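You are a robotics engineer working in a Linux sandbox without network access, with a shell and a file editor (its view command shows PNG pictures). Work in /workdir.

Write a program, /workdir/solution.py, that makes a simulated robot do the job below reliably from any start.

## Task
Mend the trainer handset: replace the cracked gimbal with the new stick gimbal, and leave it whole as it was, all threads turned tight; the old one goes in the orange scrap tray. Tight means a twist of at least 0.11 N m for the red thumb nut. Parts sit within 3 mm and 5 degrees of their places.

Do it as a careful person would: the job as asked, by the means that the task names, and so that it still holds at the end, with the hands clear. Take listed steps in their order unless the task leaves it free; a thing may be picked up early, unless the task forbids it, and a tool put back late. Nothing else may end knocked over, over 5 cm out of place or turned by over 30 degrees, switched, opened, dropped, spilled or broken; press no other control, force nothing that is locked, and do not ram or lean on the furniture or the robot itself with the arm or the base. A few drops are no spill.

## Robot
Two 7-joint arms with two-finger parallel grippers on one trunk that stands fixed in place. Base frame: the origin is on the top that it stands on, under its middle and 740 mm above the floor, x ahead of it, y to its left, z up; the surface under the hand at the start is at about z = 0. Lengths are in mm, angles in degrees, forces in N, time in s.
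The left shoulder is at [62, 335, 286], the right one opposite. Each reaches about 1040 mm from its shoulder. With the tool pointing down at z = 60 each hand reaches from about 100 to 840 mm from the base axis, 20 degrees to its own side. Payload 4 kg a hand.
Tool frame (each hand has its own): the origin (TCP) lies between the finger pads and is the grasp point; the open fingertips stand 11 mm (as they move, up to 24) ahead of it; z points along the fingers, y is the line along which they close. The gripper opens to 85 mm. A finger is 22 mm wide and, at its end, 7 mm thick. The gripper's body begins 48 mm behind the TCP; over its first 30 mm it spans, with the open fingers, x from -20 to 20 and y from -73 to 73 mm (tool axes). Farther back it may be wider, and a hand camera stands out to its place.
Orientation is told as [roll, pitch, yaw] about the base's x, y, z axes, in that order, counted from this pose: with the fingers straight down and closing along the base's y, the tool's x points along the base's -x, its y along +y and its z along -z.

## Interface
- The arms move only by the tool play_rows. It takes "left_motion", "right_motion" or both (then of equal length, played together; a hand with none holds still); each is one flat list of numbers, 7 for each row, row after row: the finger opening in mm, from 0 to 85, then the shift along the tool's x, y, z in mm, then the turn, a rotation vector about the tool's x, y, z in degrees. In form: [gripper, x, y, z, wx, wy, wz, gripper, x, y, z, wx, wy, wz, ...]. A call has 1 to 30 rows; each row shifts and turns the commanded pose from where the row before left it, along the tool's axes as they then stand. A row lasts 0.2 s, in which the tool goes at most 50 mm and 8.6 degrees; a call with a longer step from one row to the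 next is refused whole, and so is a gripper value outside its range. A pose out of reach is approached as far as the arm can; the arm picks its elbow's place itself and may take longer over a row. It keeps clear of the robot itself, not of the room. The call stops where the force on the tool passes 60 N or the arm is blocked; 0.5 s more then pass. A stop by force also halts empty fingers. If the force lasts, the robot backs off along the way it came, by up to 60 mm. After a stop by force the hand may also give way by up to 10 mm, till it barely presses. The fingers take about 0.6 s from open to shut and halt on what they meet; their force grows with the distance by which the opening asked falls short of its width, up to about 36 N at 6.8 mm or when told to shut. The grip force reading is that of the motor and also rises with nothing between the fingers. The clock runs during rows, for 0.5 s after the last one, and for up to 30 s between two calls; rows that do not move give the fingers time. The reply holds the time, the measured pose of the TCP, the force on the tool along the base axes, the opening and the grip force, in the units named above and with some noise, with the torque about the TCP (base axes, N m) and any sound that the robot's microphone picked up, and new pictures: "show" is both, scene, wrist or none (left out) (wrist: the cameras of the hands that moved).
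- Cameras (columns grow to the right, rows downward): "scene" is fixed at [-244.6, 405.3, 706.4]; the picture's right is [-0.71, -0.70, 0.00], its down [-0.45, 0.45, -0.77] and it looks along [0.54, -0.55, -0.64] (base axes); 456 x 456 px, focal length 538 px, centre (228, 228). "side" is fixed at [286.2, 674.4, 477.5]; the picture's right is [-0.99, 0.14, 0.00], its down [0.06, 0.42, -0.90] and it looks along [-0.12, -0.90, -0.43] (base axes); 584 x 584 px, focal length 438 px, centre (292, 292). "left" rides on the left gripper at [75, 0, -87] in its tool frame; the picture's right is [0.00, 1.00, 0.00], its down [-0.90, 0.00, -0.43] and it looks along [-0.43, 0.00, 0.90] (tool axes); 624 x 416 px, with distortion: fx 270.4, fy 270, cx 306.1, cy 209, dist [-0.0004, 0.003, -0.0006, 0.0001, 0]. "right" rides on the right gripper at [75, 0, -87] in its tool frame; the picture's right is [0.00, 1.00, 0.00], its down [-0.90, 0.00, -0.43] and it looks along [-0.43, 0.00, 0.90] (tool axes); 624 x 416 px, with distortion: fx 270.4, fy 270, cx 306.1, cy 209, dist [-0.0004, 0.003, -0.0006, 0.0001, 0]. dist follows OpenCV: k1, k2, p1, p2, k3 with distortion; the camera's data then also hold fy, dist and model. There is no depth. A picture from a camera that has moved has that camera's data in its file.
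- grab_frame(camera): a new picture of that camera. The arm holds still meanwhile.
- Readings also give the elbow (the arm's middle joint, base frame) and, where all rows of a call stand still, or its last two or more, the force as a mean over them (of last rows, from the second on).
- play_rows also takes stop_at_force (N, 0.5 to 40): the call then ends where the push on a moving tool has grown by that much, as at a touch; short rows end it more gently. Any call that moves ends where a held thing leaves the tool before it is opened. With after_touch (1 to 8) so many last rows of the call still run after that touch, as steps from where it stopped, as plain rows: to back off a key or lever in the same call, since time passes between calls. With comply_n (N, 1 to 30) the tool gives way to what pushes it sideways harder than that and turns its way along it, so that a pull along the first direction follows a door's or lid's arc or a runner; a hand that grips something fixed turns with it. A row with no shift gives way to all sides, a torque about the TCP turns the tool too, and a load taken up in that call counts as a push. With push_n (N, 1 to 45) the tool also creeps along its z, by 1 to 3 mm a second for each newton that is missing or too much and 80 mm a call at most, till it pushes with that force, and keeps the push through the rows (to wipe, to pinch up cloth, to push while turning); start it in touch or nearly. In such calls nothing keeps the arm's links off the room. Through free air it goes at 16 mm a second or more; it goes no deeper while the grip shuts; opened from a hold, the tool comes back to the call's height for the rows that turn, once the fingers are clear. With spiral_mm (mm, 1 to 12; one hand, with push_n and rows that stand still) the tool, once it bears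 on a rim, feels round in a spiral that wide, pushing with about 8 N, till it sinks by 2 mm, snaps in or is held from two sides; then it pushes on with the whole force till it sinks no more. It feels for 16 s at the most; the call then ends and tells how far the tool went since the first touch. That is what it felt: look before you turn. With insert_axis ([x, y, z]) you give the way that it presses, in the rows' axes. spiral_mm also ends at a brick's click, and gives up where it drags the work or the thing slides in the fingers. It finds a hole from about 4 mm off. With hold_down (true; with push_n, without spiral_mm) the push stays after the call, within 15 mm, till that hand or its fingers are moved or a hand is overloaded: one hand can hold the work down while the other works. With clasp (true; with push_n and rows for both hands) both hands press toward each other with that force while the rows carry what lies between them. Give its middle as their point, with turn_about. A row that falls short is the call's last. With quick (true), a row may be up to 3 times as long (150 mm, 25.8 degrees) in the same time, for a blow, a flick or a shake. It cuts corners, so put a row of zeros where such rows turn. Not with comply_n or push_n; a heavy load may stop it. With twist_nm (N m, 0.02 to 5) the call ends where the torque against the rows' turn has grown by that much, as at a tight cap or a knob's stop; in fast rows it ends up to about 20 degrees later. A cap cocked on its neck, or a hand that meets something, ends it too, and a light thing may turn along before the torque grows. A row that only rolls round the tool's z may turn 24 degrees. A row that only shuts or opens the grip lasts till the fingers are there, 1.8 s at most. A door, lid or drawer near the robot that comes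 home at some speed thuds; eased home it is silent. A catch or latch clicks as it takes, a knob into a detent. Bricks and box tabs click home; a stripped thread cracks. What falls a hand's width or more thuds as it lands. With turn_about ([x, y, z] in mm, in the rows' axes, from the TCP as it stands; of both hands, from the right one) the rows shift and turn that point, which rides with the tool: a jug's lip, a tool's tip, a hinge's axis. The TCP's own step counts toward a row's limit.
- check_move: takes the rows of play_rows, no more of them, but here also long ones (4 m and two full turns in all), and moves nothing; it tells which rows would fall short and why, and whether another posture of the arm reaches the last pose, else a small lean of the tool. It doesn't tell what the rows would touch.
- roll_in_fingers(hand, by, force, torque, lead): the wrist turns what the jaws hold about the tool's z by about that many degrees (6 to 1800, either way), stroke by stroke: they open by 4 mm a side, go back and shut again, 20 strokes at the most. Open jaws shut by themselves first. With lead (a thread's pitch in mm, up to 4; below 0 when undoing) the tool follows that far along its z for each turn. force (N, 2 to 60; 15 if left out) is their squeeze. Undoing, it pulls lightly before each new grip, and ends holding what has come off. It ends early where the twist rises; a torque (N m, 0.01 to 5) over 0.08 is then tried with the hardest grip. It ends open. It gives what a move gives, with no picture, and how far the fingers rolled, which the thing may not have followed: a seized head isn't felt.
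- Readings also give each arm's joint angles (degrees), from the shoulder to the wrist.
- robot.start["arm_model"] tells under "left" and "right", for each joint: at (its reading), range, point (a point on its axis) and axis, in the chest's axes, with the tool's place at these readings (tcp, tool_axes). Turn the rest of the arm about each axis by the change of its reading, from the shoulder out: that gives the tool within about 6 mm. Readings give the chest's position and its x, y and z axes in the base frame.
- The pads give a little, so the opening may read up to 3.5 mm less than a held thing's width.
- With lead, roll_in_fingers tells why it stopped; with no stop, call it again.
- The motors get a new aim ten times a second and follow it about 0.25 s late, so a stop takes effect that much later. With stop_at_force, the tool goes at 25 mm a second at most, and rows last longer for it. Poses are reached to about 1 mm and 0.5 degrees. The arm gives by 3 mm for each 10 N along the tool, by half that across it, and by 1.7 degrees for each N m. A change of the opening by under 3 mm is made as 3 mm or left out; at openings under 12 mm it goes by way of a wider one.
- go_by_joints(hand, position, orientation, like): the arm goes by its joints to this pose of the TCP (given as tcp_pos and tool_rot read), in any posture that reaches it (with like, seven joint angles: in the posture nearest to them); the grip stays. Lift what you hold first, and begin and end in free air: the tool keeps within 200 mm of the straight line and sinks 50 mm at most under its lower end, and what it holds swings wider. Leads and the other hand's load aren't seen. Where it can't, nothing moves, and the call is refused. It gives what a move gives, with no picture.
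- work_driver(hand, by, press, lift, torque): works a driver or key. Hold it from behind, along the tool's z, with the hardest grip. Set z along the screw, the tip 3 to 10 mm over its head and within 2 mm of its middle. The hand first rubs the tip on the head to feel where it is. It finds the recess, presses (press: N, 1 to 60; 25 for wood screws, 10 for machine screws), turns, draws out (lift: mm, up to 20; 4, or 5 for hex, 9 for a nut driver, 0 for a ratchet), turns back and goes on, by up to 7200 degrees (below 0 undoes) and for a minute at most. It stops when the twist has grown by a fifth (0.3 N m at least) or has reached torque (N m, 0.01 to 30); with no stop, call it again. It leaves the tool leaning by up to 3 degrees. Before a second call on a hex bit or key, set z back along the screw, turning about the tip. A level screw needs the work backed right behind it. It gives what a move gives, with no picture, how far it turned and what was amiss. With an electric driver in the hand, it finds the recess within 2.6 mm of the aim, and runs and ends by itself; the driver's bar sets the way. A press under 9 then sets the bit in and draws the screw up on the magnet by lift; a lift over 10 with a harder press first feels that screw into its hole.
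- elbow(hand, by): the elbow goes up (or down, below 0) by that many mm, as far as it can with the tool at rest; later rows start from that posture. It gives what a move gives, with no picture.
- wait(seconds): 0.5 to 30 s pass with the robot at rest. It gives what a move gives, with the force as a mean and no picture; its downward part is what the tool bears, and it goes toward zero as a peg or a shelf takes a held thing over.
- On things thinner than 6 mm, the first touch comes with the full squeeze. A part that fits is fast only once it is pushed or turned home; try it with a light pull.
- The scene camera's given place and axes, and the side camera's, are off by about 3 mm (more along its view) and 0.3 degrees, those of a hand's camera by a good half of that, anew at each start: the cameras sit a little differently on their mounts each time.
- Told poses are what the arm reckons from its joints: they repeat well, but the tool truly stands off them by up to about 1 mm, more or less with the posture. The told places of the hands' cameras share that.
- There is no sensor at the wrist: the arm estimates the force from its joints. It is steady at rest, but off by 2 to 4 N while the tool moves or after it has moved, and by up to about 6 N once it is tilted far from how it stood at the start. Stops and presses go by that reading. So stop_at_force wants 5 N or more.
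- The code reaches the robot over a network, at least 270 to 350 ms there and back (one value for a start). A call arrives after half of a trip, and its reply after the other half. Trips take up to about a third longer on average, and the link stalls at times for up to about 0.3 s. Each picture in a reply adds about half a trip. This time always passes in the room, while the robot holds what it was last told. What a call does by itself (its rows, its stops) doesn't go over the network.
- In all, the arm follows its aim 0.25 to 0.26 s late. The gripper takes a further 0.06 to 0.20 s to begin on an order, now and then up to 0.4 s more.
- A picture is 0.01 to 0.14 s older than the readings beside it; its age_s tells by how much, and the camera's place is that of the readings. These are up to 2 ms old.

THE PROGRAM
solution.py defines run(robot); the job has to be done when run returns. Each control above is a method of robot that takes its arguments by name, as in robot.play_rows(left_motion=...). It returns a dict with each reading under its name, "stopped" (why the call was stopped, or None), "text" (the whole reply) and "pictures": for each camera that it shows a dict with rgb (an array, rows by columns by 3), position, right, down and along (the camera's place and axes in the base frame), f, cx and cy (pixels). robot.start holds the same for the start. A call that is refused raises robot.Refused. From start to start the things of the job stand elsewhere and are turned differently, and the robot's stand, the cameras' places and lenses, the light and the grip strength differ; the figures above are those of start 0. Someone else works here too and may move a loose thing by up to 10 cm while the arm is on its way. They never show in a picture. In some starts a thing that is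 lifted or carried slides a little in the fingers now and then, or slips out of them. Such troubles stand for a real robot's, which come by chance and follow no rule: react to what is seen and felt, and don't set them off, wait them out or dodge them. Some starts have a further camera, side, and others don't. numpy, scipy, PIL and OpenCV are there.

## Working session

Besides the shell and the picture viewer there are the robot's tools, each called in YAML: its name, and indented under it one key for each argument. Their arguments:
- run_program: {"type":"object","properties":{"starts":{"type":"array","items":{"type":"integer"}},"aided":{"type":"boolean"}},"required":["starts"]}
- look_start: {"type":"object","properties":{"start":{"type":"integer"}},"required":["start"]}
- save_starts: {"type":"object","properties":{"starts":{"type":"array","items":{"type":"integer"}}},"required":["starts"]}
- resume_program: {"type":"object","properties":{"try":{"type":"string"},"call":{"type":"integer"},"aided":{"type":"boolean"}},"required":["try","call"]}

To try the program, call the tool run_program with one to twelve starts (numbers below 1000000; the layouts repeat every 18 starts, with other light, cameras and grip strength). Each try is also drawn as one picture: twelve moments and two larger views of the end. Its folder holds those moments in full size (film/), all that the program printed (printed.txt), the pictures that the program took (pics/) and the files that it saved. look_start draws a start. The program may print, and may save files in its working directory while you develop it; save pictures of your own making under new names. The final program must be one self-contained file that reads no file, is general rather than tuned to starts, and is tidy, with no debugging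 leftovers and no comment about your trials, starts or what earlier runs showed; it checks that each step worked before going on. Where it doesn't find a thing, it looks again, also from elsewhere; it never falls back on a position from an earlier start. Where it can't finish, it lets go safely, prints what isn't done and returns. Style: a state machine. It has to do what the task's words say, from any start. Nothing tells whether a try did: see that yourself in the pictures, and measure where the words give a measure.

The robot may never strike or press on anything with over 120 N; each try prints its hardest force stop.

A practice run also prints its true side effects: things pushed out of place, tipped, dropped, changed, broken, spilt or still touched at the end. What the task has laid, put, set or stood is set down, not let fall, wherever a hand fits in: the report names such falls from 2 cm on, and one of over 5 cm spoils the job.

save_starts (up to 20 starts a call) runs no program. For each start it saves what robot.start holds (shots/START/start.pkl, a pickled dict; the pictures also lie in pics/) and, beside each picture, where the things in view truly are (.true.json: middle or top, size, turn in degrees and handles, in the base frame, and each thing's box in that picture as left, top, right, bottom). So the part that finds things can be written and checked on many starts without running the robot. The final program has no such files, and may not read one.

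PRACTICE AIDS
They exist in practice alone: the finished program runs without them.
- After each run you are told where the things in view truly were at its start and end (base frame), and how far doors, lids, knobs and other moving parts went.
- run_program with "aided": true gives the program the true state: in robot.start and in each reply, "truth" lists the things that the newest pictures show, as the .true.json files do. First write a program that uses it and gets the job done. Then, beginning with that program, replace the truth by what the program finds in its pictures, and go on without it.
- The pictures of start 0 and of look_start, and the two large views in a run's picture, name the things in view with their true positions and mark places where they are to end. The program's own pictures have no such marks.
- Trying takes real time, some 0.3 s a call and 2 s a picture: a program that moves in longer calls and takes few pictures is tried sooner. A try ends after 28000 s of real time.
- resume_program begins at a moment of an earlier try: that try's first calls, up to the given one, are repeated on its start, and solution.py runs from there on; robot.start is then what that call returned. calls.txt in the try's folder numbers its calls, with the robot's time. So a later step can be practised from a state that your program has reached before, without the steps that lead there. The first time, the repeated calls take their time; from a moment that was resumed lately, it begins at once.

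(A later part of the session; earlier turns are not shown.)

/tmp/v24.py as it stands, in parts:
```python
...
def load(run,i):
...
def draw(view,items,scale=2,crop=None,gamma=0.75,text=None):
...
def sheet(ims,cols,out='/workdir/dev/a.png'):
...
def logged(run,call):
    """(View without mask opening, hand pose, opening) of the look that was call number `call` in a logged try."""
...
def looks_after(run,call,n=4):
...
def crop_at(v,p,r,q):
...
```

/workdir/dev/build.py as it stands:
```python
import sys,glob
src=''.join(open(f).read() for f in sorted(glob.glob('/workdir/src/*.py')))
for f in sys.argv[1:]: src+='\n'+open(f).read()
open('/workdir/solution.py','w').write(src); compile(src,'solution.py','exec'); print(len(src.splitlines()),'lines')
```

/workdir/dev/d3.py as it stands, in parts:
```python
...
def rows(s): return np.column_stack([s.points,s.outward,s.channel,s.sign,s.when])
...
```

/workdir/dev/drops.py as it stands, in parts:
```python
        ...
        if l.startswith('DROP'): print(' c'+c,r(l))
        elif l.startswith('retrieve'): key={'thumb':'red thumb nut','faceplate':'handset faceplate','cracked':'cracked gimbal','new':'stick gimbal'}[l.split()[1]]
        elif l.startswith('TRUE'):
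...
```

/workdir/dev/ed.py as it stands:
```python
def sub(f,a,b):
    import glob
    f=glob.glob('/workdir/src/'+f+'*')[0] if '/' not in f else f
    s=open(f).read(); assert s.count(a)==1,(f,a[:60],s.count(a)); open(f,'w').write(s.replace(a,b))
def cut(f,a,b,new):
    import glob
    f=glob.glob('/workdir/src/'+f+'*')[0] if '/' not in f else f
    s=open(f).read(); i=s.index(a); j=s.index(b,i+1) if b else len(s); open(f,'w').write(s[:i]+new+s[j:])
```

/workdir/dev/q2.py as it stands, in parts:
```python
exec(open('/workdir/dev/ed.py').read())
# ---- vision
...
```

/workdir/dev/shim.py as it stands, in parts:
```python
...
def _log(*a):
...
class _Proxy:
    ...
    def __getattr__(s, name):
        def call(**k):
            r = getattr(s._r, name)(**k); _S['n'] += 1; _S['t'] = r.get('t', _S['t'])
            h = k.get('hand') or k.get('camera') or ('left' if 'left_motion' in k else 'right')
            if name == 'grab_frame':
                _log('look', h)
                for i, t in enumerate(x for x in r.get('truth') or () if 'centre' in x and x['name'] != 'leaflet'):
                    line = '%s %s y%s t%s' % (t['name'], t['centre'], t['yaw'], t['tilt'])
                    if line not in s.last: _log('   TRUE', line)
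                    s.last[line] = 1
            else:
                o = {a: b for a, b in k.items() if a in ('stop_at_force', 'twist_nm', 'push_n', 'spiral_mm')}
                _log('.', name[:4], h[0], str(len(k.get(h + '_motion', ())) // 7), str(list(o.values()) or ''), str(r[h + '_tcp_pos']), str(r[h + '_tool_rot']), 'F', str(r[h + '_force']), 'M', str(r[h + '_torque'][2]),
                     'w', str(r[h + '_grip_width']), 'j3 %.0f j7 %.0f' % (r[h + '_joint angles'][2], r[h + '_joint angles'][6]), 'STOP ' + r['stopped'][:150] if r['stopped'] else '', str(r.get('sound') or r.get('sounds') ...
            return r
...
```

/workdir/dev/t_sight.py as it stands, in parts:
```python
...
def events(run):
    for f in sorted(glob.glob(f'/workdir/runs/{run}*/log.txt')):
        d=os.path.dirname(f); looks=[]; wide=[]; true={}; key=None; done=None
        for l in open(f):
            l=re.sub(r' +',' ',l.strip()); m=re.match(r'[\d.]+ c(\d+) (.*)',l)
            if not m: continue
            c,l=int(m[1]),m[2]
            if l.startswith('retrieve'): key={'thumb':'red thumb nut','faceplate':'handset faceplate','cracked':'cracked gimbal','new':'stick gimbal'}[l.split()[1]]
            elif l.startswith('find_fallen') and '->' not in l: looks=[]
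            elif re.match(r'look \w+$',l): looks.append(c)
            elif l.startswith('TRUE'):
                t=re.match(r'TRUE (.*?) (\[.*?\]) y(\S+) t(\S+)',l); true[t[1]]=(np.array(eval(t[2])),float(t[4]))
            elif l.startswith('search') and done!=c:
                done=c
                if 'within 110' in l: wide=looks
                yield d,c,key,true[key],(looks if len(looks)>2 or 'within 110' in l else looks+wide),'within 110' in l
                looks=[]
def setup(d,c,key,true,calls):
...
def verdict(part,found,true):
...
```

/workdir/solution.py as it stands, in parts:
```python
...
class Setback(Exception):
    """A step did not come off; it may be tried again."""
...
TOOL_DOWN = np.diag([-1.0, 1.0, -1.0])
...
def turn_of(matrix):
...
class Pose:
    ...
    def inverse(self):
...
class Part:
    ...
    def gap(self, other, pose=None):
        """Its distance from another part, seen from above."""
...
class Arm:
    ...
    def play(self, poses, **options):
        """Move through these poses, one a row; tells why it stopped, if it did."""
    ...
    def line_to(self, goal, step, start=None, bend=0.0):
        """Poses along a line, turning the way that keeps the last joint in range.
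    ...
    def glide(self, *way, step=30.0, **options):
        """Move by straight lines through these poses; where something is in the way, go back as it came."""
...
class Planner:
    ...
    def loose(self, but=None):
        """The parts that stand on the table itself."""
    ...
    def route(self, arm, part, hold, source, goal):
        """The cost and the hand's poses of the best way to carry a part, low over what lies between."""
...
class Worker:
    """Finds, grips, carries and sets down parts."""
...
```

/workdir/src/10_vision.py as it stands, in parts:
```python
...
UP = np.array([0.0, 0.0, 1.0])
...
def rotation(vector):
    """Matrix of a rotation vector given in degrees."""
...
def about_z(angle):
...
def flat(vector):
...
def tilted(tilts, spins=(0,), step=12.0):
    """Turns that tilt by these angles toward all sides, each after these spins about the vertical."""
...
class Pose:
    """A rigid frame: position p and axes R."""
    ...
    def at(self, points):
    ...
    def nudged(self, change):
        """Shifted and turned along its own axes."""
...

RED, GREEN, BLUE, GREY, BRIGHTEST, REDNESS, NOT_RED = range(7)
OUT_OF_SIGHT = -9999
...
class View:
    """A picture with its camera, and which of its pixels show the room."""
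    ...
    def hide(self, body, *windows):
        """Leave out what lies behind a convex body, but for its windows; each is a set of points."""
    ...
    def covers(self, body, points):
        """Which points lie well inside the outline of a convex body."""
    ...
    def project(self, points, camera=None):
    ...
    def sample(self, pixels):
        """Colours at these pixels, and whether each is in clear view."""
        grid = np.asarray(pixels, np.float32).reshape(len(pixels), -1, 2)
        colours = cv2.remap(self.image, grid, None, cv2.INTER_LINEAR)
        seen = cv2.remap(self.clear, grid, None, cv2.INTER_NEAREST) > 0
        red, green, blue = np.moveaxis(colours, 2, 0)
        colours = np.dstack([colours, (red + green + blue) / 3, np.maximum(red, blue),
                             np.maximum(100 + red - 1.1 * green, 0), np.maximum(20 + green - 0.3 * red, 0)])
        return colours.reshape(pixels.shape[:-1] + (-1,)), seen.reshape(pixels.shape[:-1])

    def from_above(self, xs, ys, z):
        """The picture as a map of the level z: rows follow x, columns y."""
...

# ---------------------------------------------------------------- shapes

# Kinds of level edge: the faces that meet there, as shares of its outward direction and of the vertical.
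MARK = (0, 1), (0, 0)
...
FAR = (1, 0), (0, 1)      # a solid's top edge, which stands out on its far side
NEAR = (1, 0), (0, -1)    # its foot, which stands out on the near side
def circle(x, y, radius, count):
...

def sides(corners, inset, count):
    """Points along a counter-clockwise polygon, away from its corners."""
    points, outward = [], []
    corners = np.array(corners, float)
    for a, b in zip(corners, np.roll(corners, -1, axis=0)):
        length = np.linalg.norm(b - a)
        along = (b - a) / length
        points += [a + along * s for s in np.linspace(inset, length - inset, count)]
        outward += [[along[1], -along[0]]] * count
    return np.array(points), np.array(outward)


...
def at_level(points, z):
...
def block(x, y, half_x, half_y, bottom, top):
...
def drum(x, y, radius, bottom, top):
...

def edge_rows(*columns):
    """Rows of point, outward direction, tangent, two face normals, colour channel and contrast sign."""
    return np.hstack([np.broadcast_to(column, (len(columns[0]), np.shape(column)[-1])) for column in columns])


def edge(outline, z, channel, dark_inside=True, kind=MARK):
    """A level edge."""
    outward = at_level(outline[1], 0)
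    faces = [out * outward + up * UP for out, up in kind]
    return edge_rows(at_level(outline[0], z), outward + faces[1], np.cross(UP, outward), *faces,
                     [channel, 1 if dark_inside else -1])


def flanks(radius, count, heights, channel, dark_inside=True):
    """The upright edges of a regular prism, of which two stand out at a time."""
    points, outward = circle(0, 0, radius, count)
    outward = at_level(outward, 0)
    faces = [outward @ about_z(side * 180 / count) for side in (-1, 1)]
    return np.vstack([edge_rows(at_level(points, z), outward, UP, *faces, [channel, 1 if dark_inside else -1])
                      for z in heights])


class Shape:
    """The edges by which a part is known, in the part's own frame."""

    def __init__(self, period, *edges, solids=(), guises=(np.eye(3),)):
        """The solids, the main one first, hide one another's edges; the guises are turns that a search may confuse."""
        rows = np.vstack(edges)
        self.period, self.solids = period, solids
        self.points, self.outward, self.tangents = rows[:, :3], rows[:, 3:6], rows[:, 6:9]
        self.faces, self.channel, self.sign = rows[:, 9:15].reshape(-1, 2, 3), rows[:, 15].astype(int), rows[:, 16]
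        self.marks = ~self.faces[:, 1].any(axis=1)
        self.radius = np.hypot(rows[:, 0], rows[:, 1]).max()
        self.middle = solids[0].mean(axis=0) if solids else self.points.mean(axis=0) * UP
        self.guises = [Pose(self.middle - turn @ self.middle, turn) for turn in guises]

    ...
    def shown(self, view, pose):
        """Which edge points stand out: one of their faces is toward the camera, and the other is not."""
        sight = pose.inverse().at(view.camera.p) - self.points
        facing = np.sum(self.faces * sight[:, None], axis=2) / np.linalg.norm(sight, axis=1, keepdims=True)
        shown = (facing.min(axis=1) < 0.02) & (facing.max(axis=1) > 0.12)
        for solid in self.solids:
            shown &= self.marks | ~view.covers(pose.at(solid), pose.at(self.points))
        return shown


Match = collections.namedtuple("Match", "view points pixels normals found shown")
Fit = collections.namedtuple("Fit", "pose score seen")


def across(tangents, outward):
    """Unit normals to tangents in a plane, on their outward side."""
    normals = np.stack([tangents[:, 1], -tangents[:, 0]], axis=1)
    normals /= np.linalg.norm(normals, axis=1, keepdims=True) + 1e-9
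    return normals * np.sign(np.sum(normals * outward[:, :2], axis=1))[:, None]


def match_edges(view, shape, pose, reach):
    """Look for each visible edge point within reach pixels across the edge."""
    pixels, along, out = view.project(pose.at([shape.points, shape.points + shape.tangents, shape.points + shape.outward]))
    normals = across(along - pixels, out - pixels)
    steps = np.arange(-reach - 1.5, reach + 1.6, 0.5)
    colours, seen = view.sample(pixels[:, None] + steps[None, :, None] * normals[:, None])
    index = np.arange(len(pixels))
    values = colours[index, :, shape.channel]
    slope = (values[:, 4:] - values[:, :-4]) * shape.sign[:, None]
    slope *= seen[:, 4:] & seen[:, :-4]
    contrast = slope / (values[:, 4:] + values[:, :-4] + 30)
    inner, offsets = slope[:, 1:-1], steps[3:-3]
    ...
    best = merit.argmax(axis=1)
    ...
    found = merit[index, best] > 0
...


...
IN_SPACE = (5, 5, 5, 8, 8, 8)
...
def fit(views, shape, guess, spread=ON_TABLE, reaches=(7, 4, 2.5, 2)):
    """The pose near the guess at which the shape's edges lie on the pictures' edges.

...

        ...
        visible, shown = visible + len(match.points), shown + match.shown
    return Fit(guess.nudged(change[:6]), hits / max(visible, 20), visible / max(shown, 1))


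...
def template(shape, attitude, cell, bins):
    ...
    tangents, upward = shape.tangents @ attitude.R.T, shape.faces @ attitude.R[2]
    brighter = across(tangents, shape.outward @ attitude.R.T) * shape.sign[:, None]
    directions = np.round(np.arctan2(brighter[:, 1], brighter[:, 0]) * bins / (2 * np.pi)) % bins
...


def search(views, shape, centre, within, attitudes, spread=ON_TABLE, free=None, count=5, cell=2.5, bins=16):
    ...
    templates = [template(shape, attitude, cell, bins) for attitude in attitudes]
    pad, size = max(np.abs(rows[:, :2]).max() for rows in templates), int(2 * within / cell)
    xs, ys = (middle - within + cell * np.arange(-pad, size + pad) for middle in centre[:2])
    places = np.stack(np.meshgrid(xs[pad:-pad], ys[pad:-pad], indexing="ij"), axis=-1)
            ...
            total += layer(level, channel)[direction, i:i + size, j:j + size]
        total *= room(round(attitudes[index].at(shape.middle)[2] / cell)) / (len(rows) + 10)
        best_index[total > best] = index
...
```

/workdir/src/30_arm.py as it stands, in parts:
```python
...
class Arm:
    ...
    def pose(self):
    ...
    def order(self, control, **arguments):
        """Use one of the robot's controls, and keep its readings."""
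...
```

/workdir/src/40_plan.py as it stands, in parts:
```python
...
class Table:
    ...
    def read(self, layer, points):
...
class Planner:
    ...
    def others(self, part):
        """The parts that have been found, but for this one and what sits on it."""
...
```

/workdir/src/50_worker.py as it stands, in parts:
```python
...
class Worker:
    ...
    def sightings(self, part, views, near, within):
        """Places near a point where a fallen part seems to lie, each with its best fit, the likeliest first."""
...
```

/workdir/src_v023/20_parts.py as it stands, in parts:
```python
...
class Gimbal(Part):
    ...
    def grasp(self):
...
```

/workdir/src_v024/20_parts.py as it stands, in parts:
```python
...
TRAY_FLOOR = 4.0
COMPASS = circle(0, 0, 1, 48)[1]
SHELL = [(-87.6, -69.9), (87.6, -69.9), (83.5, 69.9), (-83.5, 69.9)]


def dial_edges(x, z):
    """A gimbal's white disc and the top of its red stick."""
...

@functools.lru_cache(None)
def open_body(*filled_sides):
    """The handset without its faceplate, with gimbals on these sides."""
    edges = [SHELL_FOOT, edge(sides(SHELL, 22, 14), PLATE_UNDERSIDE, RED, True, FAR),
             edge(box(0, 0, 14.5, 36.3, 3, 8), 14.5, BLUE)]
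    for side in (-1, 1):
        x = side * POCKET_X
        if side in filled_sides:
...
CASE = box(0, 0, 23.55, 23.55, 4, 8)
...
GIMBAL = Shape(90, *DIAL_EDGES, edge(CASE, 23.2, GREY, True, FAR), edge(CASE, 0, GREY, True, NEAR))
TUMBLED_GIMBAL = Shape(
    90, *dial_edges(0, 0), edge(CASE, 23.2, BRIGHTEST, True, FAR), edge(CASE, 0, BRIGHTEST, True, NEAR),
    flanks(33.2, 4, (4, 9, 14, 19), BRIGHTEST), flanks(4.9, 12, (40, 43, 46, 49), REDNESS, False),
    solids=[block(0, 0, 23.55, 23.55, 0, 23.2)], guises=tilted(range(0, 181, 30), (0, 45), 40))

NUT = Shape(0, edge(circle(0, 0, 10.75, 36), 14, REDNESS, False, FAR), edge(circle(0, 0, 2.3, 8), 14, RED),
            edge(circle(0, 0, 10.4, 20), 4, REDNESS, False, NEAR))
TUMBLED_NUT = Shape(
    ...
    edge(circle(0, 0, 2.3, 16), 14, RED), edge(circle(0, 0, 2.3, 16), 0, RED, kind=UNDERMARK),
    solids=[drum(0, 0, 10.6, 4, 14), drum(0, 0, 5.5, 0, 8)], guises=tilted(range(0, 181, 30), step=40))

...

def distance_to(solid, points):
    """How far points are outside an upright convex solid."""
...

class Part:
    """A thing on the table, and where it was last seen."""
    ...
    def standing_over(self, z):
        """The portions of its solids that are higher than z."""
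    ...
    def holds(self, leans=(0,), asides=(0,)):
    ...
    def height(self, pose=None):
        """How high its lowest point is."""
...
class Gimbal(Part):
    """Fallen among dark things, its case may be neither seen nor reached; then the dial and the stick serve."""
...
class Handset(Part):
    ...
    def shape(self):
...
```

View /workdir/dev/a.png

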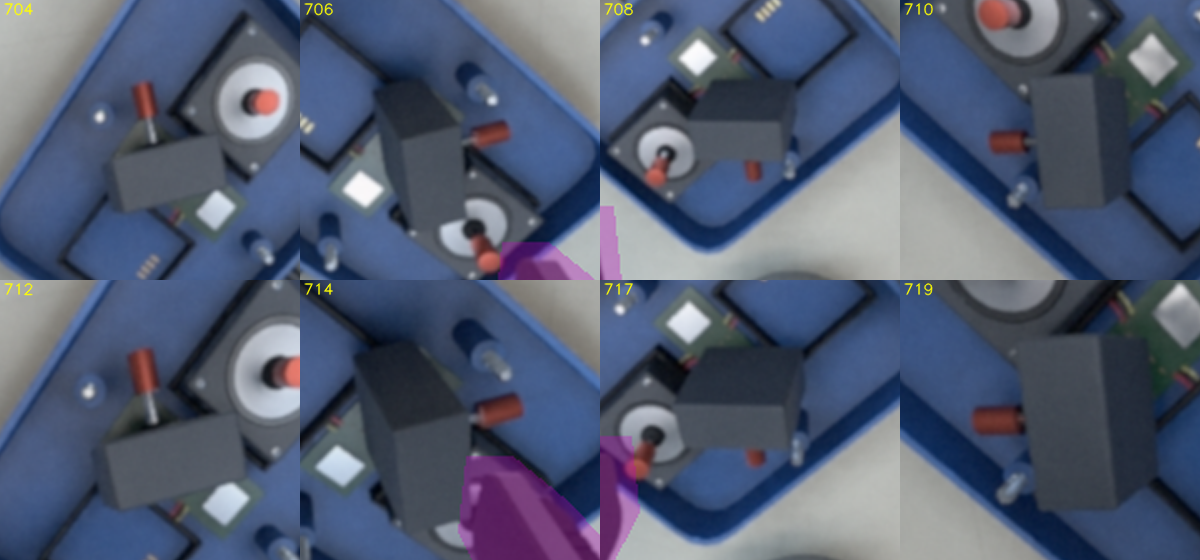

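```bash
cd /workdir && cat > /tmp/x.py <<'E'
exec(open('/workdir/dev/t_sight.py').read().split("if __name__")[0])
run='024_start15'
views=[logged(run,c)[0] for c in looks_after(run,702,8)]
print([v.doubt for v in views])
for vs in (views[:4],views[4:]):
  best=[]
  for toward in range(0,360,15):
    for spin in (-8,0,8):
        R=about_z(toward)@rotation([0,97,0])@about_z(spin); g=Pose(np.array([172,-36,42])-R@[0,0,26],R)
        best.append(fit(vs,TUMBLED_GIMBAL,g,IN_SPACE))
  best.sort(key=lambda f:-f.score); f=best[0]; print([round(float(b.score),2) for b in best[:5]],f.pose.at([0,0,26]),f.pose.tilt,f.seen,f.pose.R[2])
sheet([draw(v,[(TUMBLED_GIMBAL,f.pose)],2,crop_at(v,[172,-36,42],75,70)) for v in views],4)
print(Gimbal('x').height(f.pose))
E
python /tmp/x.py
```

```text
[0.0, 0.0, 0.0, 0.0, 0.0, 0.0, 0.0, 0.0]
[0.55, 0.55, 0.55, 0.54, 0.49] [173.5  -35.42  41.89] 98.07492764408734 1.0 [-0.98  0.15 -0.14]
[0.6, 0.59, 0.46, 0.44, 0.43] [173.34 -35.4   41.68] 97.66466531977191 0.9675675675675676 [-0.98  0.15 -0.13]
14.918289080922392
```

View /workdir/dev/a.png

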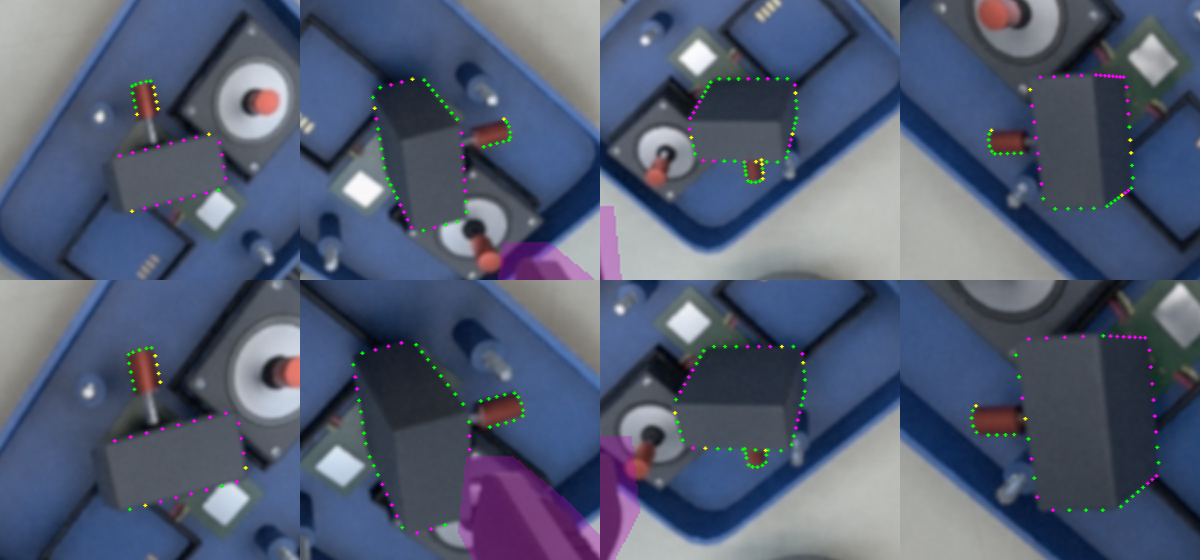

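```bash
cd /workdir && cat > /tmp/g.py <<'E'
exec(open('/workdir/dev/t_sight.py').read().split("if __name__")[0])
ev=[]; seen=collections.Counter()
for d,c,key,true,calls,wide in events('02[0-4]'):
    if 'gimbal' not in key or not calls or true[1]<25: continue
    k=(d,tuple(true[0]//6),wide)
    try: views=[logged(os.path.basename(d),q)[0] for q in calls]
    except Exception as e: continue
    near=np.mean([v.camera.at([0,0,0])+v.camera.R@[0,105,46] for v in views],axis=0)
    if flat(near-true[0])>(120 if wide else 45) or seen[k]: continue
    seen[k]+=1
    best=[]
    for toward in range(0,360,30):
      for spin in (0,30,60):
        R=about_z(toward)@rotation([0,true[1],0])@about_z(spin); g=Pose(true[0]-R@[0,0,26],R)
        f=fit(views,TUMBLED_GIMBAL,g,IN_SPACE)
        if np.linalg.norm(f.pose.at([0,0,26])-true[0])<5 and abs(f.pose.tilt-true[1])<10: best.append(f)
    f=max(best,key=lambda f:f.score) if best else None
    print(os.path.basename(d),c,key[:5],wide,len(views),views[0].doubt,true[0],true[1],f and round(float(f.score),2),flush=True)
    ev.append((d,c,key,true,calls,wide,near,f and (f.pose.p,f.pose.R)))
pickle.dump(ev,open('/workdir/dev/gimbal_events.pkl','wb'))
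E
python /tmp/g.py
```

```text
021_start35 528 crack False 4 0.0 [ 258. -185.   24.] 90.0 0.78Traceback (most recent call last):
  File "/tmp/g.py", line 3, in <module>
    for d,c,key,true,calls,wide in events('02[0-4]'):
                                   ~~~~~~^^^^^^^^^^^
  File "<string>", line 25, in events
KeyError: 'handset faceplate'
```

```bash
cd /workdir && sed -i "s/key={'thumb':'red thumb nut',/key={'handset':'blue handset body','thumb':'red thumb nut',/" dev/t_sight.py dev/drops.py && sed -i "s/yield d,c,key,true\[key\],/if key in true: yield d,c,key,true[key],/" dev/t_sight.py && sed -i "s/events('02\[0-4\]')/events('02[1-4]')/" /tmp/g.py && python /tmp/g.py
```

```text
021_start35 528 crack False 4 0.0 [ 258. -185.   24.] 90.0 0.78
023_start10 543 crack True 4 0.0 [ 197. -195.   24.] 90.0 0.89
023_start10 552 crack False 4 0.0 [ 197. -195.   24.] 90.0 0.93
023_start13 820 crack True 4 0.0 [ 277. -157.   24.] 90.0 0.91
023_start13 829 crack False 4 0.0 [ 277. -157.   24.] 90.0 0.93
023_start5 499 crack True 4 0.0 [ 282. -134.   24.] 90.0 0.87
023_start5 508 crack False 4 0.0 [ 282. -134.   24.] 90.0 0.87
023_start5 714 stick True 4 0.0 [163. 161.  19.] 124.0 0.9
023_start5 723 stick False 4 0.0 [163. 161.  19.] 124.0 0.99
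023_start8 632 stick True 4 0.0 [382. 223.  24.] 90.0 0.98
023_start8 641 stick False 4 0.0 [382. 223.  24.] 90.0 0.97
024_start13 616 stick True 4 0.0 [320.  52.  40.] 90.0 0.64
024_start13 625 stick False 4 0.0 [320.  52.  40.] 90.0 0.75
024_start13 648 stick True 4 0.0 [376. 263.  24.] 90.0 0.93
024_start13 657 stick False 4 0.0 [376. 263.  24.] 90.0 0.94
024_start15 556 crack True 4 0.0 [ 279. -129.   24.] 90.0 0.82
024_start15 565 crack False 4 0.0 [ 279. -129.   24.] 90.0 0.9
024_start15 710 stick True 4 0.0 [172. -36.  42.] 97.0 0.49
024_start15 1023 stick False 4 0.0 [172. -36.  42.] 97.0 0.52
024_start16 448 crack True 4 0.0 [242. 293.  39.] 38.0 0.8
024_start16 457 crack False 4 0.0 [242. 293.  39.] 38.0 0.76
024_start3 564 stick True 4 0.0 [143. 229.  40.] 85.0 0.77
024_start3 573 stick False 4 0.0 [143. 229.  40.] 85.0 0.75
```

```bash
cd /workdir && cat > /tmp/g2.py <<'E'
src=open('/workdir/dev/t_sight.py').read().split("if __name__")[0]; exec(src)
ev=pickle.load(open('/workdir/dev/gimbal_events.pkl','rb'))
A=[0,0]
def sample(self, pixels):
    grid = np.asarray(pixels, np.float32).reshape(len(pixels), -1, 2)
    colours = cv2.remap(self.image, grid, None, cv2.INTER_LINEAR)
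    seen = cv2.remap(self.clear, grid, None, cv2.INTER_NEAREST) > 0
    red, green, blue = np.moveaxis(colours, 2, 0)
    hi,lo=colours.max(axis=2),colours.min(axis=2)
    ch={0:np.maximum(red,blue),1:hi+(hi-lo),2:hi+2*(hi-lo),3:hi+4*(hi-lo),4:hi+2*np.abs(blue-red),5:hi+2*(np.abs(blue-1.12*red)+np.abs(green-0.5*(red+blue)))}[A[0]]
    colours = np.dstack([colours, (red + green + blue) / 3, ch, np.maximum(100 + red - 1.1 * green, 0), np.maximum(20 + green - 0.3 * red, 0)])
    return colours.reshape(pixels.shape[:-1] + (-1,)), seen.reshape(pixels.shape[:-1])
View.sample=sample
for d,c,key,true,calls,wide,near,f in ev:
    views=[logged(os.path.basename(d),q)[0] for q in calls]; out=[]
    for A[0] in range(6): out.append(fit(views,TUMBLED_GIMBAL,Pose(*f),IN_SPACE).score)
    v=views[0]; P=Pose(*f); top=P.at([0,0,12])+[0,0,20]
    print(os.path.basename(d),c,true[0][2],np.round(out,2),v.sample(v.project(top[None,None]))[0][0,0,:3].round())
E
python /tmp/g2.py
```

```text
021_start35 528 24.0 [0.78 0.8  0.79 0.79 0.79 0.79] [61. 63. 65.]
023_start10 543 24.0 [0.89 0.89 0.89 0.89 0.88 0.89] [59. 59. 62.]
023_start10 552 24.0 [0.93 0.93 0.92 0.89 0.92 0.94] [30. 33. 39.]
023_start13 820 24.0 [0.91 0.9  0.9  0.89 0.9  0.91] [59. 60. 65.]
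023_start13 829 24.0 [0.93 0.97 0.96 0.94 0.95 0.96] [50. 53. 59.]
023_start5 499 24.0 [0.87 0.85 0.83 0.81 0.83 0.87] [73. 73. 77.]
023_start5 508 24.0 [0.87 0.87 0.87 0.86 0.87 0.89] [61. 62. 66.]
023_start5 714 19.0 [0.91 0.89 0.9  0.91 0.9  0.94] [41. 42. 46.]
023_start5 723 19.0 [0.99 0.99 0.98 0.95 0.98 0.99] [31. 32. 37.]
023_start8 632 24.0 [0.98 0.98 0.98 0.95 0.97 0.98] [58. 67. 76.]
023_start8 641 24.0 [0.96 0.95 0.94 0.93 0.92 0.95] [52. 58. 67.]
024_start13 616 40.0 [0.64 0.7  0.71 0.7  0.69 0.74] [77. 78. 82.]
024_start13 625 40.0 [0.73 0.76 0.78 0.78 0.76 0.79] [66. 68. 73.]
024_start13 648 24.0 [0.93 0.93 0.92 0.93 0.93 0.93] [62. 65. 70.]
024_start13 657 24.0 [0.93 0.93 0.93 0.93 0.93 0.93] [53. 55. 61.]
024_start15 556 24.0 [0.82 0.79 0.78 0.72 0.77 0.85] [60. 64. 71.]
024_start15 565 24.0 [0.9  0.89 0.86 0.79 0.86 0.85] [39. 44. 52.]
024_start15 710 42.0 [0.55 0.59 0.6  0.58 0.56 0.56] [61. 67. 77.]
024_start15 1023 42.0 [0.62 0.64 0.64 0.63 0.62 0.62] [63. 70. 82.]
024_start16 448 39.0 [0.78 0.8  0.82 0.83 0.83 0.82] [54. 48. 49.]
024_start16 457 39.0 [0.76 0.81 0.82 0.82 0.81 0.81] [49. 42. 44.]
024_start3 564 40.0 [0.77 0.78 0.78 0.83 0.78 0.83] [ 94.  97. 107.]
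024_start3 573 40.0 [0.75 0.8  0.84 0.83 0.81 0.83] [79. 83. 94.]
```

```bash
cd /workdir && cat > /tmp/g3.py <<'E'
src=open('/workdir/dev/t_sight.py').read().split("if __name__")[0]; exec(src)
ev=pickle.load(open('/workdir/dev/gimbal_events.pkl','rb'))
ims=[]
for d,c,key,true,calls,wide,near,f in ev:
    if wide and true[0][2]>30 or c in (499,556):
        views=[logged(os.path.basename(d),q)[0] for q in calls]; P=Pose(*f)
        for v in views[:2]:
            l,t,r,b=crop_at(v,true[0],75,55); rgb=v.image[t:b,l:r]; hi,lo=rgb.max(2),rgb.min(2)
            dull=np.clip(1-np.maximum((hi-lo-6)/(hi+10)/0.45,(hi-60)/120)**2*1.0,0,1)
            sat=(hi-lo)/(hi+20)
            dull=np.clip((0.36-sat)/0.12,0,1)*np.clip((150-hi)/40,0,1)
            red=np.clip((rgb[...,0]/(rgb[...,1]+rgb[...,2]+20)-0.55)/0.2,0,1)
            ims.append(np.hstack([(255*(rgb/255)**.75).astype(np.uint8),(np.dstack([red,dull,dull])*255).astype(np.uint8)]))
sheet(ims,4)
E
python /tmp/g3.py
```

```text
(no output)
```

View /workdir/dev/a.png

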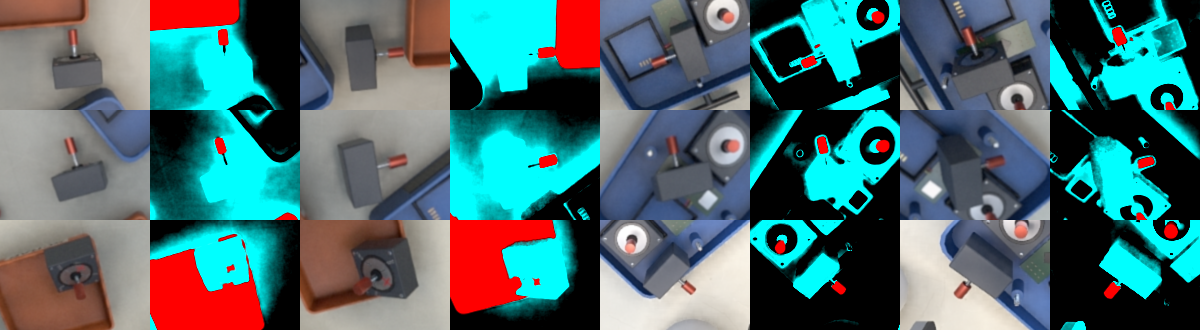

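```bash
cd /workdir && cp -r src /tmp/src_before_fill && cat > /tmp/e.py <<'E'
exec(open('/workdir/dev/ed.py').read())
sub('10','RED, GREEN, BLUE, GREY, BRIGHTEST, REDNESS, NOT_RED = range(7)','RED, GREEN, BLUE, GREY, TINTED, REDNESS, NOT_RED = range(7)')
sub('10','''        colours = np.dstack([colours, (red + green + blue) / 3, np.maximum(red, blue),
''','''        high, low = np.maximum(np.maximum(red, green), blue), np.minimum(np.minimum(red, green), blue)
        colours = np.dstack([colours, (red + green + blue) / 3, 2 * high - low,
''')
sub('10','''# ---------------------------------------------------------------- shapes
''','''def is_dull(colours):
    """How far, from 0 to 1, colours are a dark grey."""
    high, low = colours[..., :3].max(axis=-1), colours[..., :3].min(axis=-1)
    return np.clip(3 - 8 * (high - low) / (high + 20), 0, 1) * np.clip((160 - high) / 40, 0, 1)


def is_red(colours):
    return np.clip(5 * colours[..., RED] / (colours[..., GREEN] + colours[..., BLUE] + 20) - 2.75, 0, 1)


# ---------------------------------------------------------------- shapes
''')
sub('10','''def edge(outline, z, channel, dark_inside=True, kind=MARK):
    """A level edge."""''','''DARK, BRIGHT, EITHER = 1, -1, 0    # how the inside of an edge compares with the outside


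def edge(outline, z, channel, inside=DARK, kind=MARK):
    """A level edge."""''')
sub('10','''np.cross(UP, outward), *faces,
                     [channel, 1 if dark_inside else -1])''','''np.cross(UP, outward), *faces, [channel, inside])''')
sub('10','def flanks(radius, count, heights, channel, dark_inside=True):','def flanks(radius, count, heights, channel, inside=DARK):')
sub('10','''*faces, [channel, 1 if dark_inside else -1])
                      for z in heights])''','''*faces, [channel, inside]) for z in heights])''')
sub('10','''solids=(), guises=(np.eye(3),)):
        """The solids, the main one first, hide one another's edges; the guises are turns that a search may confuse."""''','''solids=(), fills=(), guises=(np.eye(3),)):
        """The solids, the main one first, hide one another's edges; the guises are turns that a search may confuse.

        Each of the fills is a test of colour, and points inside the part at which it holds.
        """''')
sub('10','self.period, self.solids = period, solids','self.period, self.solids, self.fills = period, solids, fills')
sub('10','''        return shown


Match''','''        return shown

    def filled(self, views, pose):
        """The share of its fills in view that have their colour."""
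        shares = [1.0]
        for view, (test, points) in itertools.product(views, self.fills):
            colours, seen = view.sample(view.project(pose.at(points)))
            behind = view.covers(pose.at(self.solids[0]), pose.at(points)) & (distance_to(self.solids[0], points) > 0)
            shares += test(colours)[seen & ~behind].tolist()
        return np.mean(shares)


Match''')
sub('10','''    slope = (values[:, 4:] - values[:, :-4]) * shape.sign[:, None]
''','''    slope = values[:, 4:] - values[:, :-4]
    slope = np.where(shape.sign[:, None], slope * shape.sign[:, None], np.abs(slope))
''')
sub('10','''    return Fit(guess.nudged(change[:6]), hits / max(visible, 20), visible / max(shown, 1))''','''    pose = guess.nudged(change[:6])
    return Fit(pose, hits / max(visible, 20) * min(1.0, shape.filled(views, pose) / 0.75), visible / max(shown, 1))''')
sub('10','shape.outward @ attitude.R.T) * shape.sign[:, None]','shape.outward @ attitude.R.T) * np.where(shape.sign == BRIGHT, -1, 1)[:, None]')
sub('10','''    pad, size = max(np.abs(rows[:, :2]).max() for rows in templates), int(2 * within / cell)
''','''    pad, size = max(np.abs(rows[:, :2]).max() for rows in templates) + 2, int(2 * within / cell)
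''')
sub('10','''    @functools.lru_cache(None)
    def room(level):''','''    @functools.lru_cache(None)
    def filling(level, test):
        maps = (view.from_above(xs, ys, level * cell) for view in views)
        return np.mean([np.where(seen, test(colours), 0.7) for colours, seen in maps], axis=0) ** 2

    @functools.lru_cache(None)
    def room(level):''')
sub('10','''        total *= room(round(attitudes[index]''','''        for test, points in shape.fills:
            cells = np.round(attitudes[index].at(points) / cell).astype(int) + [pad, pad, 0]
            total *= 0.5 + np.mean([filling(level, test)[i:i + size, j:j + size] for i, j, level in cells.tolist()], axis=0)
        total *= room(round(attitudes[index]''')
s=open('/workdir/src/20_parts.py').read()
import re
s=re.sub(r'(RED|GREY|BLUE|REDNESS|NOT_RED), True\b',r'\1, DARK',s); s=re.sub(r'(RED|GREY|BLUE|REDNESS|NOT_RED), False\b',r'\1, BRIGHT',s)
open('/workdir/src/20_parts.py','w').write(s)
cut('20','TUMBLED_GIMBAL = Shape(','NUT = Shape(0','''TUMBLED_GIMBAL = Shape(
    90, *dial_edges(0, 0), edge(CASE, 23.2, TINTED, EITHER, FAR), edge(CASE, 0, TINTED, EITHER, NEAR),
    flanks(33.2, 4, (4, 9, 14, 19), TINTED, EITHER), flanks(4.9, 12, (40, 43, 46, 49), REDNESS, BRIGHT),
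    solids=[block(0, 0, 23.55, 23.55, 0, 23.2)], guises=tilted(range(0, 181, 30), (0, 45), 40),
    fills=[(is_dull, block(0, 0, 18, 18, 5, 18)), (is_red, np.outer([41, 44, 47], UP))])

''')
f=open('/workdir/src/20_parts.py').read(); i=f.index('def distance_to'); j=f.index('class Part:'); fn=f[i:j]
open('/workdir/src/20_parts.py','w').write(f[:i]+f[j:])
sub('10','def edge_rows(',fn+'def edge_rows(')
sub('20','COMPASS = circle(0, 0, 1, 48)[1]\n','')
sub('10','def sides(corners','COMPASS = circle(0, 0, 1, 48)[1]\n\n\ndef sides(corners')
E
python /tmp/e.py && cat > dev/t_gimbal.py <<'E'
src=open('/workdir/dev/t_sight.py').read().split("if __name__")[0]; exec(src)
ev=pickle.load(open('/workdir/dev/gimbal_events.pkl','rb'))
k,n=int(sys.argv[1]),int(sys.argv[2]); zmin=float(sys.argv[3]) if len(sys.argv)>3 else 0
ev=[e for e in ev if e[3][0][2]>=zmin]
for d,c,key,true,calls,wide,near,f in [e for i,e in enumerate(ev) if (i//2)%n==k]:
    j,part,views=setup(d,c,key,true,calls); t0=time.time(); middle=true[0]+[3,-2,0]
    if not wide:
        for view,other in itertools.product(views,j.planner.others(part)):
            for solid in other.standing_over(middle[2]): view.hide(solid)
    r=j.sightings(part,views,near if wide else middle,110. if wide else 25.)
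    rank=[k for k,(m,f) in enumerate(r) if flat(m-true[0])<25]
    print(os.path.basename(d),c,'wide' if wide else 'near','z%d'%true[0][2],'rank',rank[:1],verdict(part,r[rank[0]][1],true) if rank else '','others',[round(float(f.score),2) for k,(m,f) in enumerate(r) if k not in rank][:2],'%.0fs'%(time.time()-t0),flush=True)
E
export OMP_NUM_THREADS=1; python dev/t_gimbal.py 0 2 > /tmp/a.txt 2>&1 & python dev/t_gimbal.py 1 2 > /tmp/b.txt 2>&1; wait; cat /tmp/a.txt /tmp/b.txt | sort
```

```text
021_start35 528 near z24 rank [0] ok  e0.8 t91/90 s0.89 others [] 6s
023_start10 543 wide z24 rank [0] ok  e0.6 t90/90 s0.90 others [0.21, 0.19] 15s
023_start10 552 near z24 rank [0] ok  e0.7 t90/90 s0.96 others [0.21, 0.16] 6s
023_start13 820 wide z24 rank [0] ok  e0.9 t91/90 s0.92 others [0.32, 0.27] 16s
023_start13 829 near z24 rank [0] ok  e0.6 t91/90 s0.97 others [0.27] 7s
023_start5 499 wide z24 rank [0] ok  e1.2 t90/90 s0.90 others [0.29, 0.21] 16s
023_start5 508 near z24 rank [0] ok  e0.9 t90/90 s0.92 others [0.25] 7s
023_start5 714 wide z19 rank [0] ok  e1.6 t124/124 s0.91 others [0.44, 0.28] 16s
023_start5 723 near z19 rank [0] ok  e1.7 t125/124 s0.99 others [0.18, 0.17] 7s
023_start8 632 wide z24 rank [0] ok  e1.4 t91/90 s0.98 others [0.28, 0.27] 16s
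023_start8 641 near z24 rank [0] ok  e1.2 t90/90 s0.95 others [0.17] 7s
024_start13 616 wide z40 rank [0] ok  e1.4 t90/90 s0.83 others [0.3, 0.22] 16s
024_start13 625 near z40 rank [0] ok  e1.2 t91/90 s0.86 others [0.27, 0.21] 7s
024_start13 648 wide z24 rank [0] ok  e1.0 t90/90 s0.94 others [0.19, 0.18] 15s
024_start13 657 near z24 rank [0] ok  e0.8 t91/90 s0.96 others [0.17, 0.17] 7s
024_start15 1023 near z42 rank [0] ok  e1.3 t98/97 s0.79 others [0.16] 7s
024_start15 556 wide z24 rank [0] ok  e1.4 t91/90 s0.80 others [0.26, 0.23] 15s
024_start15 565 near z24 rank [0] ok  e0.8 t91/90 s0.90 others [0.18] 6s
024_start15 710 wide z42 rank [0] ok  e1.7 t98/97 s0.80 others [0.31, 0.26] 16s
024_start16 448 wide z39 rank [0] ok  e0.7 t38/38 s0.83 others [0.25, 0.19] 17s
024_start16 457 near z39 rank [0] ok  e0.9 t38/38 s0.84 others [0.29, 0.21] 8s
024_start3 564 wide z40 rank [0] ok  e1.8 t85/85 s0.87 others [0.29, 0.24] 17s
024_start3 573 near z40 rank [0] ok  e1.2 t85/85 s0.92 others [0.15] 8s
```

```bash
cd /workdir && cat > /tmp/e.py <<'E'
exec(open('/workdir/dev/ed.py').read())
sub('20',"drum(0, 0, 5.5, 0, 8)], guises=tilted(range(0, 181, 30), step=40))","drum(0, 0, 5.5, 0, 8)], guises=tilted(range(0, 181, 30), step=40),\n    fills=[(is_red, at_level(circle(0, 0, 7, 6)[0], 9))])")
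E
python /tmp/e.py; export OMP_NUM_THREADS=1; timeout 550 python dev/t_sight.py 023 nut > /tmp/a.txt 2>&1 & timeout 550 python dev/t_sight.py 024 nut > /tmp/b.txt 2>&1; wait; cat /tmp/a.txt /tmp/b.txt | grep -c ' ok '; cat /tmp/a.txt /tmp/b.txt | grep -v ' ok ' | head -20;  cat /tmp/a.txt /tmp/b.txt | grep ' ok ' | grep -E 's0\.[0-7]'
```

```text
102
023_start13 224 nut 4 [ 68. 166.   9.] BAD e5.0 t46/44 s1.00 2s
023_start13 251 nut 4 [ 68. 166.   9.] BAD e4.5 t46/44 s0.99 2s
023_start13 269 nut 4 [ 68. 166.   9.] BAD e4.8 t46/44 s1.00 2s
023_start13 301 nut 4 [ 69. 161.   7.] BAD e1.3 t173/0 s1.00 2s
023_start13 334 nut 4 [ 81. 157.   7.] BAD e0.8 t174/0 s1.00 2s
023_start13 367 nut 4 [ 65. 153.   7.] BAD e3.9 t2/0 s1.00 2s
023_start13 385 nut 4 [ 65. 153.   7.] BAD e1.0 t173/0 s1.00 2s
023_start13 416 nut 3 [114. 200.  10.] BAD e6.4 t91/90 s0.87 2s
023_start13 448 nut 4 [114. 145.   7.] BAD e0.8 t174/0 s1.00 2s
023_start13 728 nut 4 [ 385. -170.    7.] BAD e1.2 t178/0 s0.99 2s
024_start8 393 nut 4 [337.  26.  11.] BAD e3.3 t82/82 s0.79 2s
024_start8 427 nut 4 [337.  26.  11.] BAD e9.8 t90/82 s0.30 1s
024_start8 451 nut 4 [337.  26.  11.] BAD e11.3 t131/82 s0.48 2s
024_start8 508 nut 4 [337.  26.  11.] BAD e24.5 t89/82 s0.16 1s
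024_start8 542 nut 4 [337.  26.  11.] BAD e11.1 t96/82 s0.51 2s
024_start8 552 nut 4 [337.  26.  11.] BAD e4.3 t64/82 s0.50 1s
024_start8 623 nut 4 [337.  26.  11.] BAD e27.7 t106/82 s0.30 1s
024_start8 657 nut 4 [337.  26.  11.] BAD e7.8 t93/82 s0.41 1s
024_start8 674 nut 4 [337.  26.  11.] BAD e10.6 t16/82 s0.54 2s
024_start8 723 nut 4 [337.  26.  11.] BAD e3.5 t84/82 s0.83 2s
024_start8 750 nut 4 [337.  26.  11.] ok  e2.4 t87/82 s0.61 2s
024_start8 849 nut 4 [337.  26.  11.] ok  e1.7 t73/82 s0.73 1s
024_start8 859 nut 4 [337.  26.  11.] ok  e2.8 t84/82 s0.74 2s
024_start8 886 nut 4 [337.  26.  11.] ok  e2.3 t89/82 s0.66 2s
024_start8 1012 nut 4 [337.  26.  11.] ok  e2.9 t81/82 s0.79 2s
024_start8 1265 nut 4 [337.  26.  11.] ok  e2.0 t79/82 s0.70 2s
024_start8 1492 nut 4 [337.  26.  11.] ok  e2.9 t80/82 s0.79 2s
```

```bash
cd /workdir && cat > dev/chaos.py <<'E'
# ======== dev: let parts fall on purpose, to practise the recovery
_rng = np.random.default_rng(); _budget = collections.Counter(); _carry = Worker.carry
_DROPS = {Gimbal: 1, Nut: 0.25, Plate: 0.6, Handset: 0.7}
def _chaos(self, goal):
    part, arm, hold, _ = self.load
    inbound = flat(goal.p - self.handset.pose.p) < 70
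    key = id(part), inbound
    if not part.fallen and _budget[key] < 1:
        way = self.planner.route(arm, part, hold, arm.aim @ hold.inverse(), goal)[1]
        lift = arm.line_to(way[0], 6)
        across = [p for a, b in zip(way, way[1:]) for p in arm.line_to(b, 25, a)]
        path = lift + across
        risky = [k for k, p in enumerate(path) if (part is self.handset or any(part.gap(o, p @ hold.inverse()) < 5 for o in self.planner.loose(part))) and (k >= len(lift) or k % 3 == 2)]
        _budget[key] += bool(risky)
        if risky and _rng.random() < _DROPS[type(part)]:
            k = int(_rng.choice(risky))
            if k >= len(lift): arm.glide(way[0], step=6.0); path, k = across, k - len(lift)
            before, after = path[:max(k - 1, 0)], [path[min(i, len(path) - 1)] for i in (max(k - 1, 0), max(k, 1))]
            if len(before) > 20: arm.play(before[:-10]); before = before[-10:]
            motion = []
            for pose, g in [(p, 0.0) for p in before] + [(after[0], part.grasp.width + 18), (after[1], 0.0)]:
                step = arm.aim.inverse() @ pose; shift, turn = np.round([step.p, turn_of(step.R)], 1)
                arm.aim = arm.aim @ Pose(shift, rotation(turn)); motion += [g, *(TOOL_DOWN @ shift).tolist(), *(TOOL_DOWN @ turn).tolist()]
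            _log('DROP', part, 'at', self.handset.pose.inverse() @ after[0] @ hold.inverse())
            arm.order(arm.robot.play_rows, **{arm.hand + '_motion': motion}); arm.aim = arm.pose
            raise Setback('d')
    return _carry(self, goal)
Worker.carry = _chaos
E
sed -i "s/ if 'centre' in x and x\['name'\] != 'leaflet')/ if 'centre' in x)/" dev/shim.py && python dev/build.py dev/shim.py dev/chaos.py && python -m pyflakes solution.py 2>/dev/null | head
```

```text
2181 lines
```

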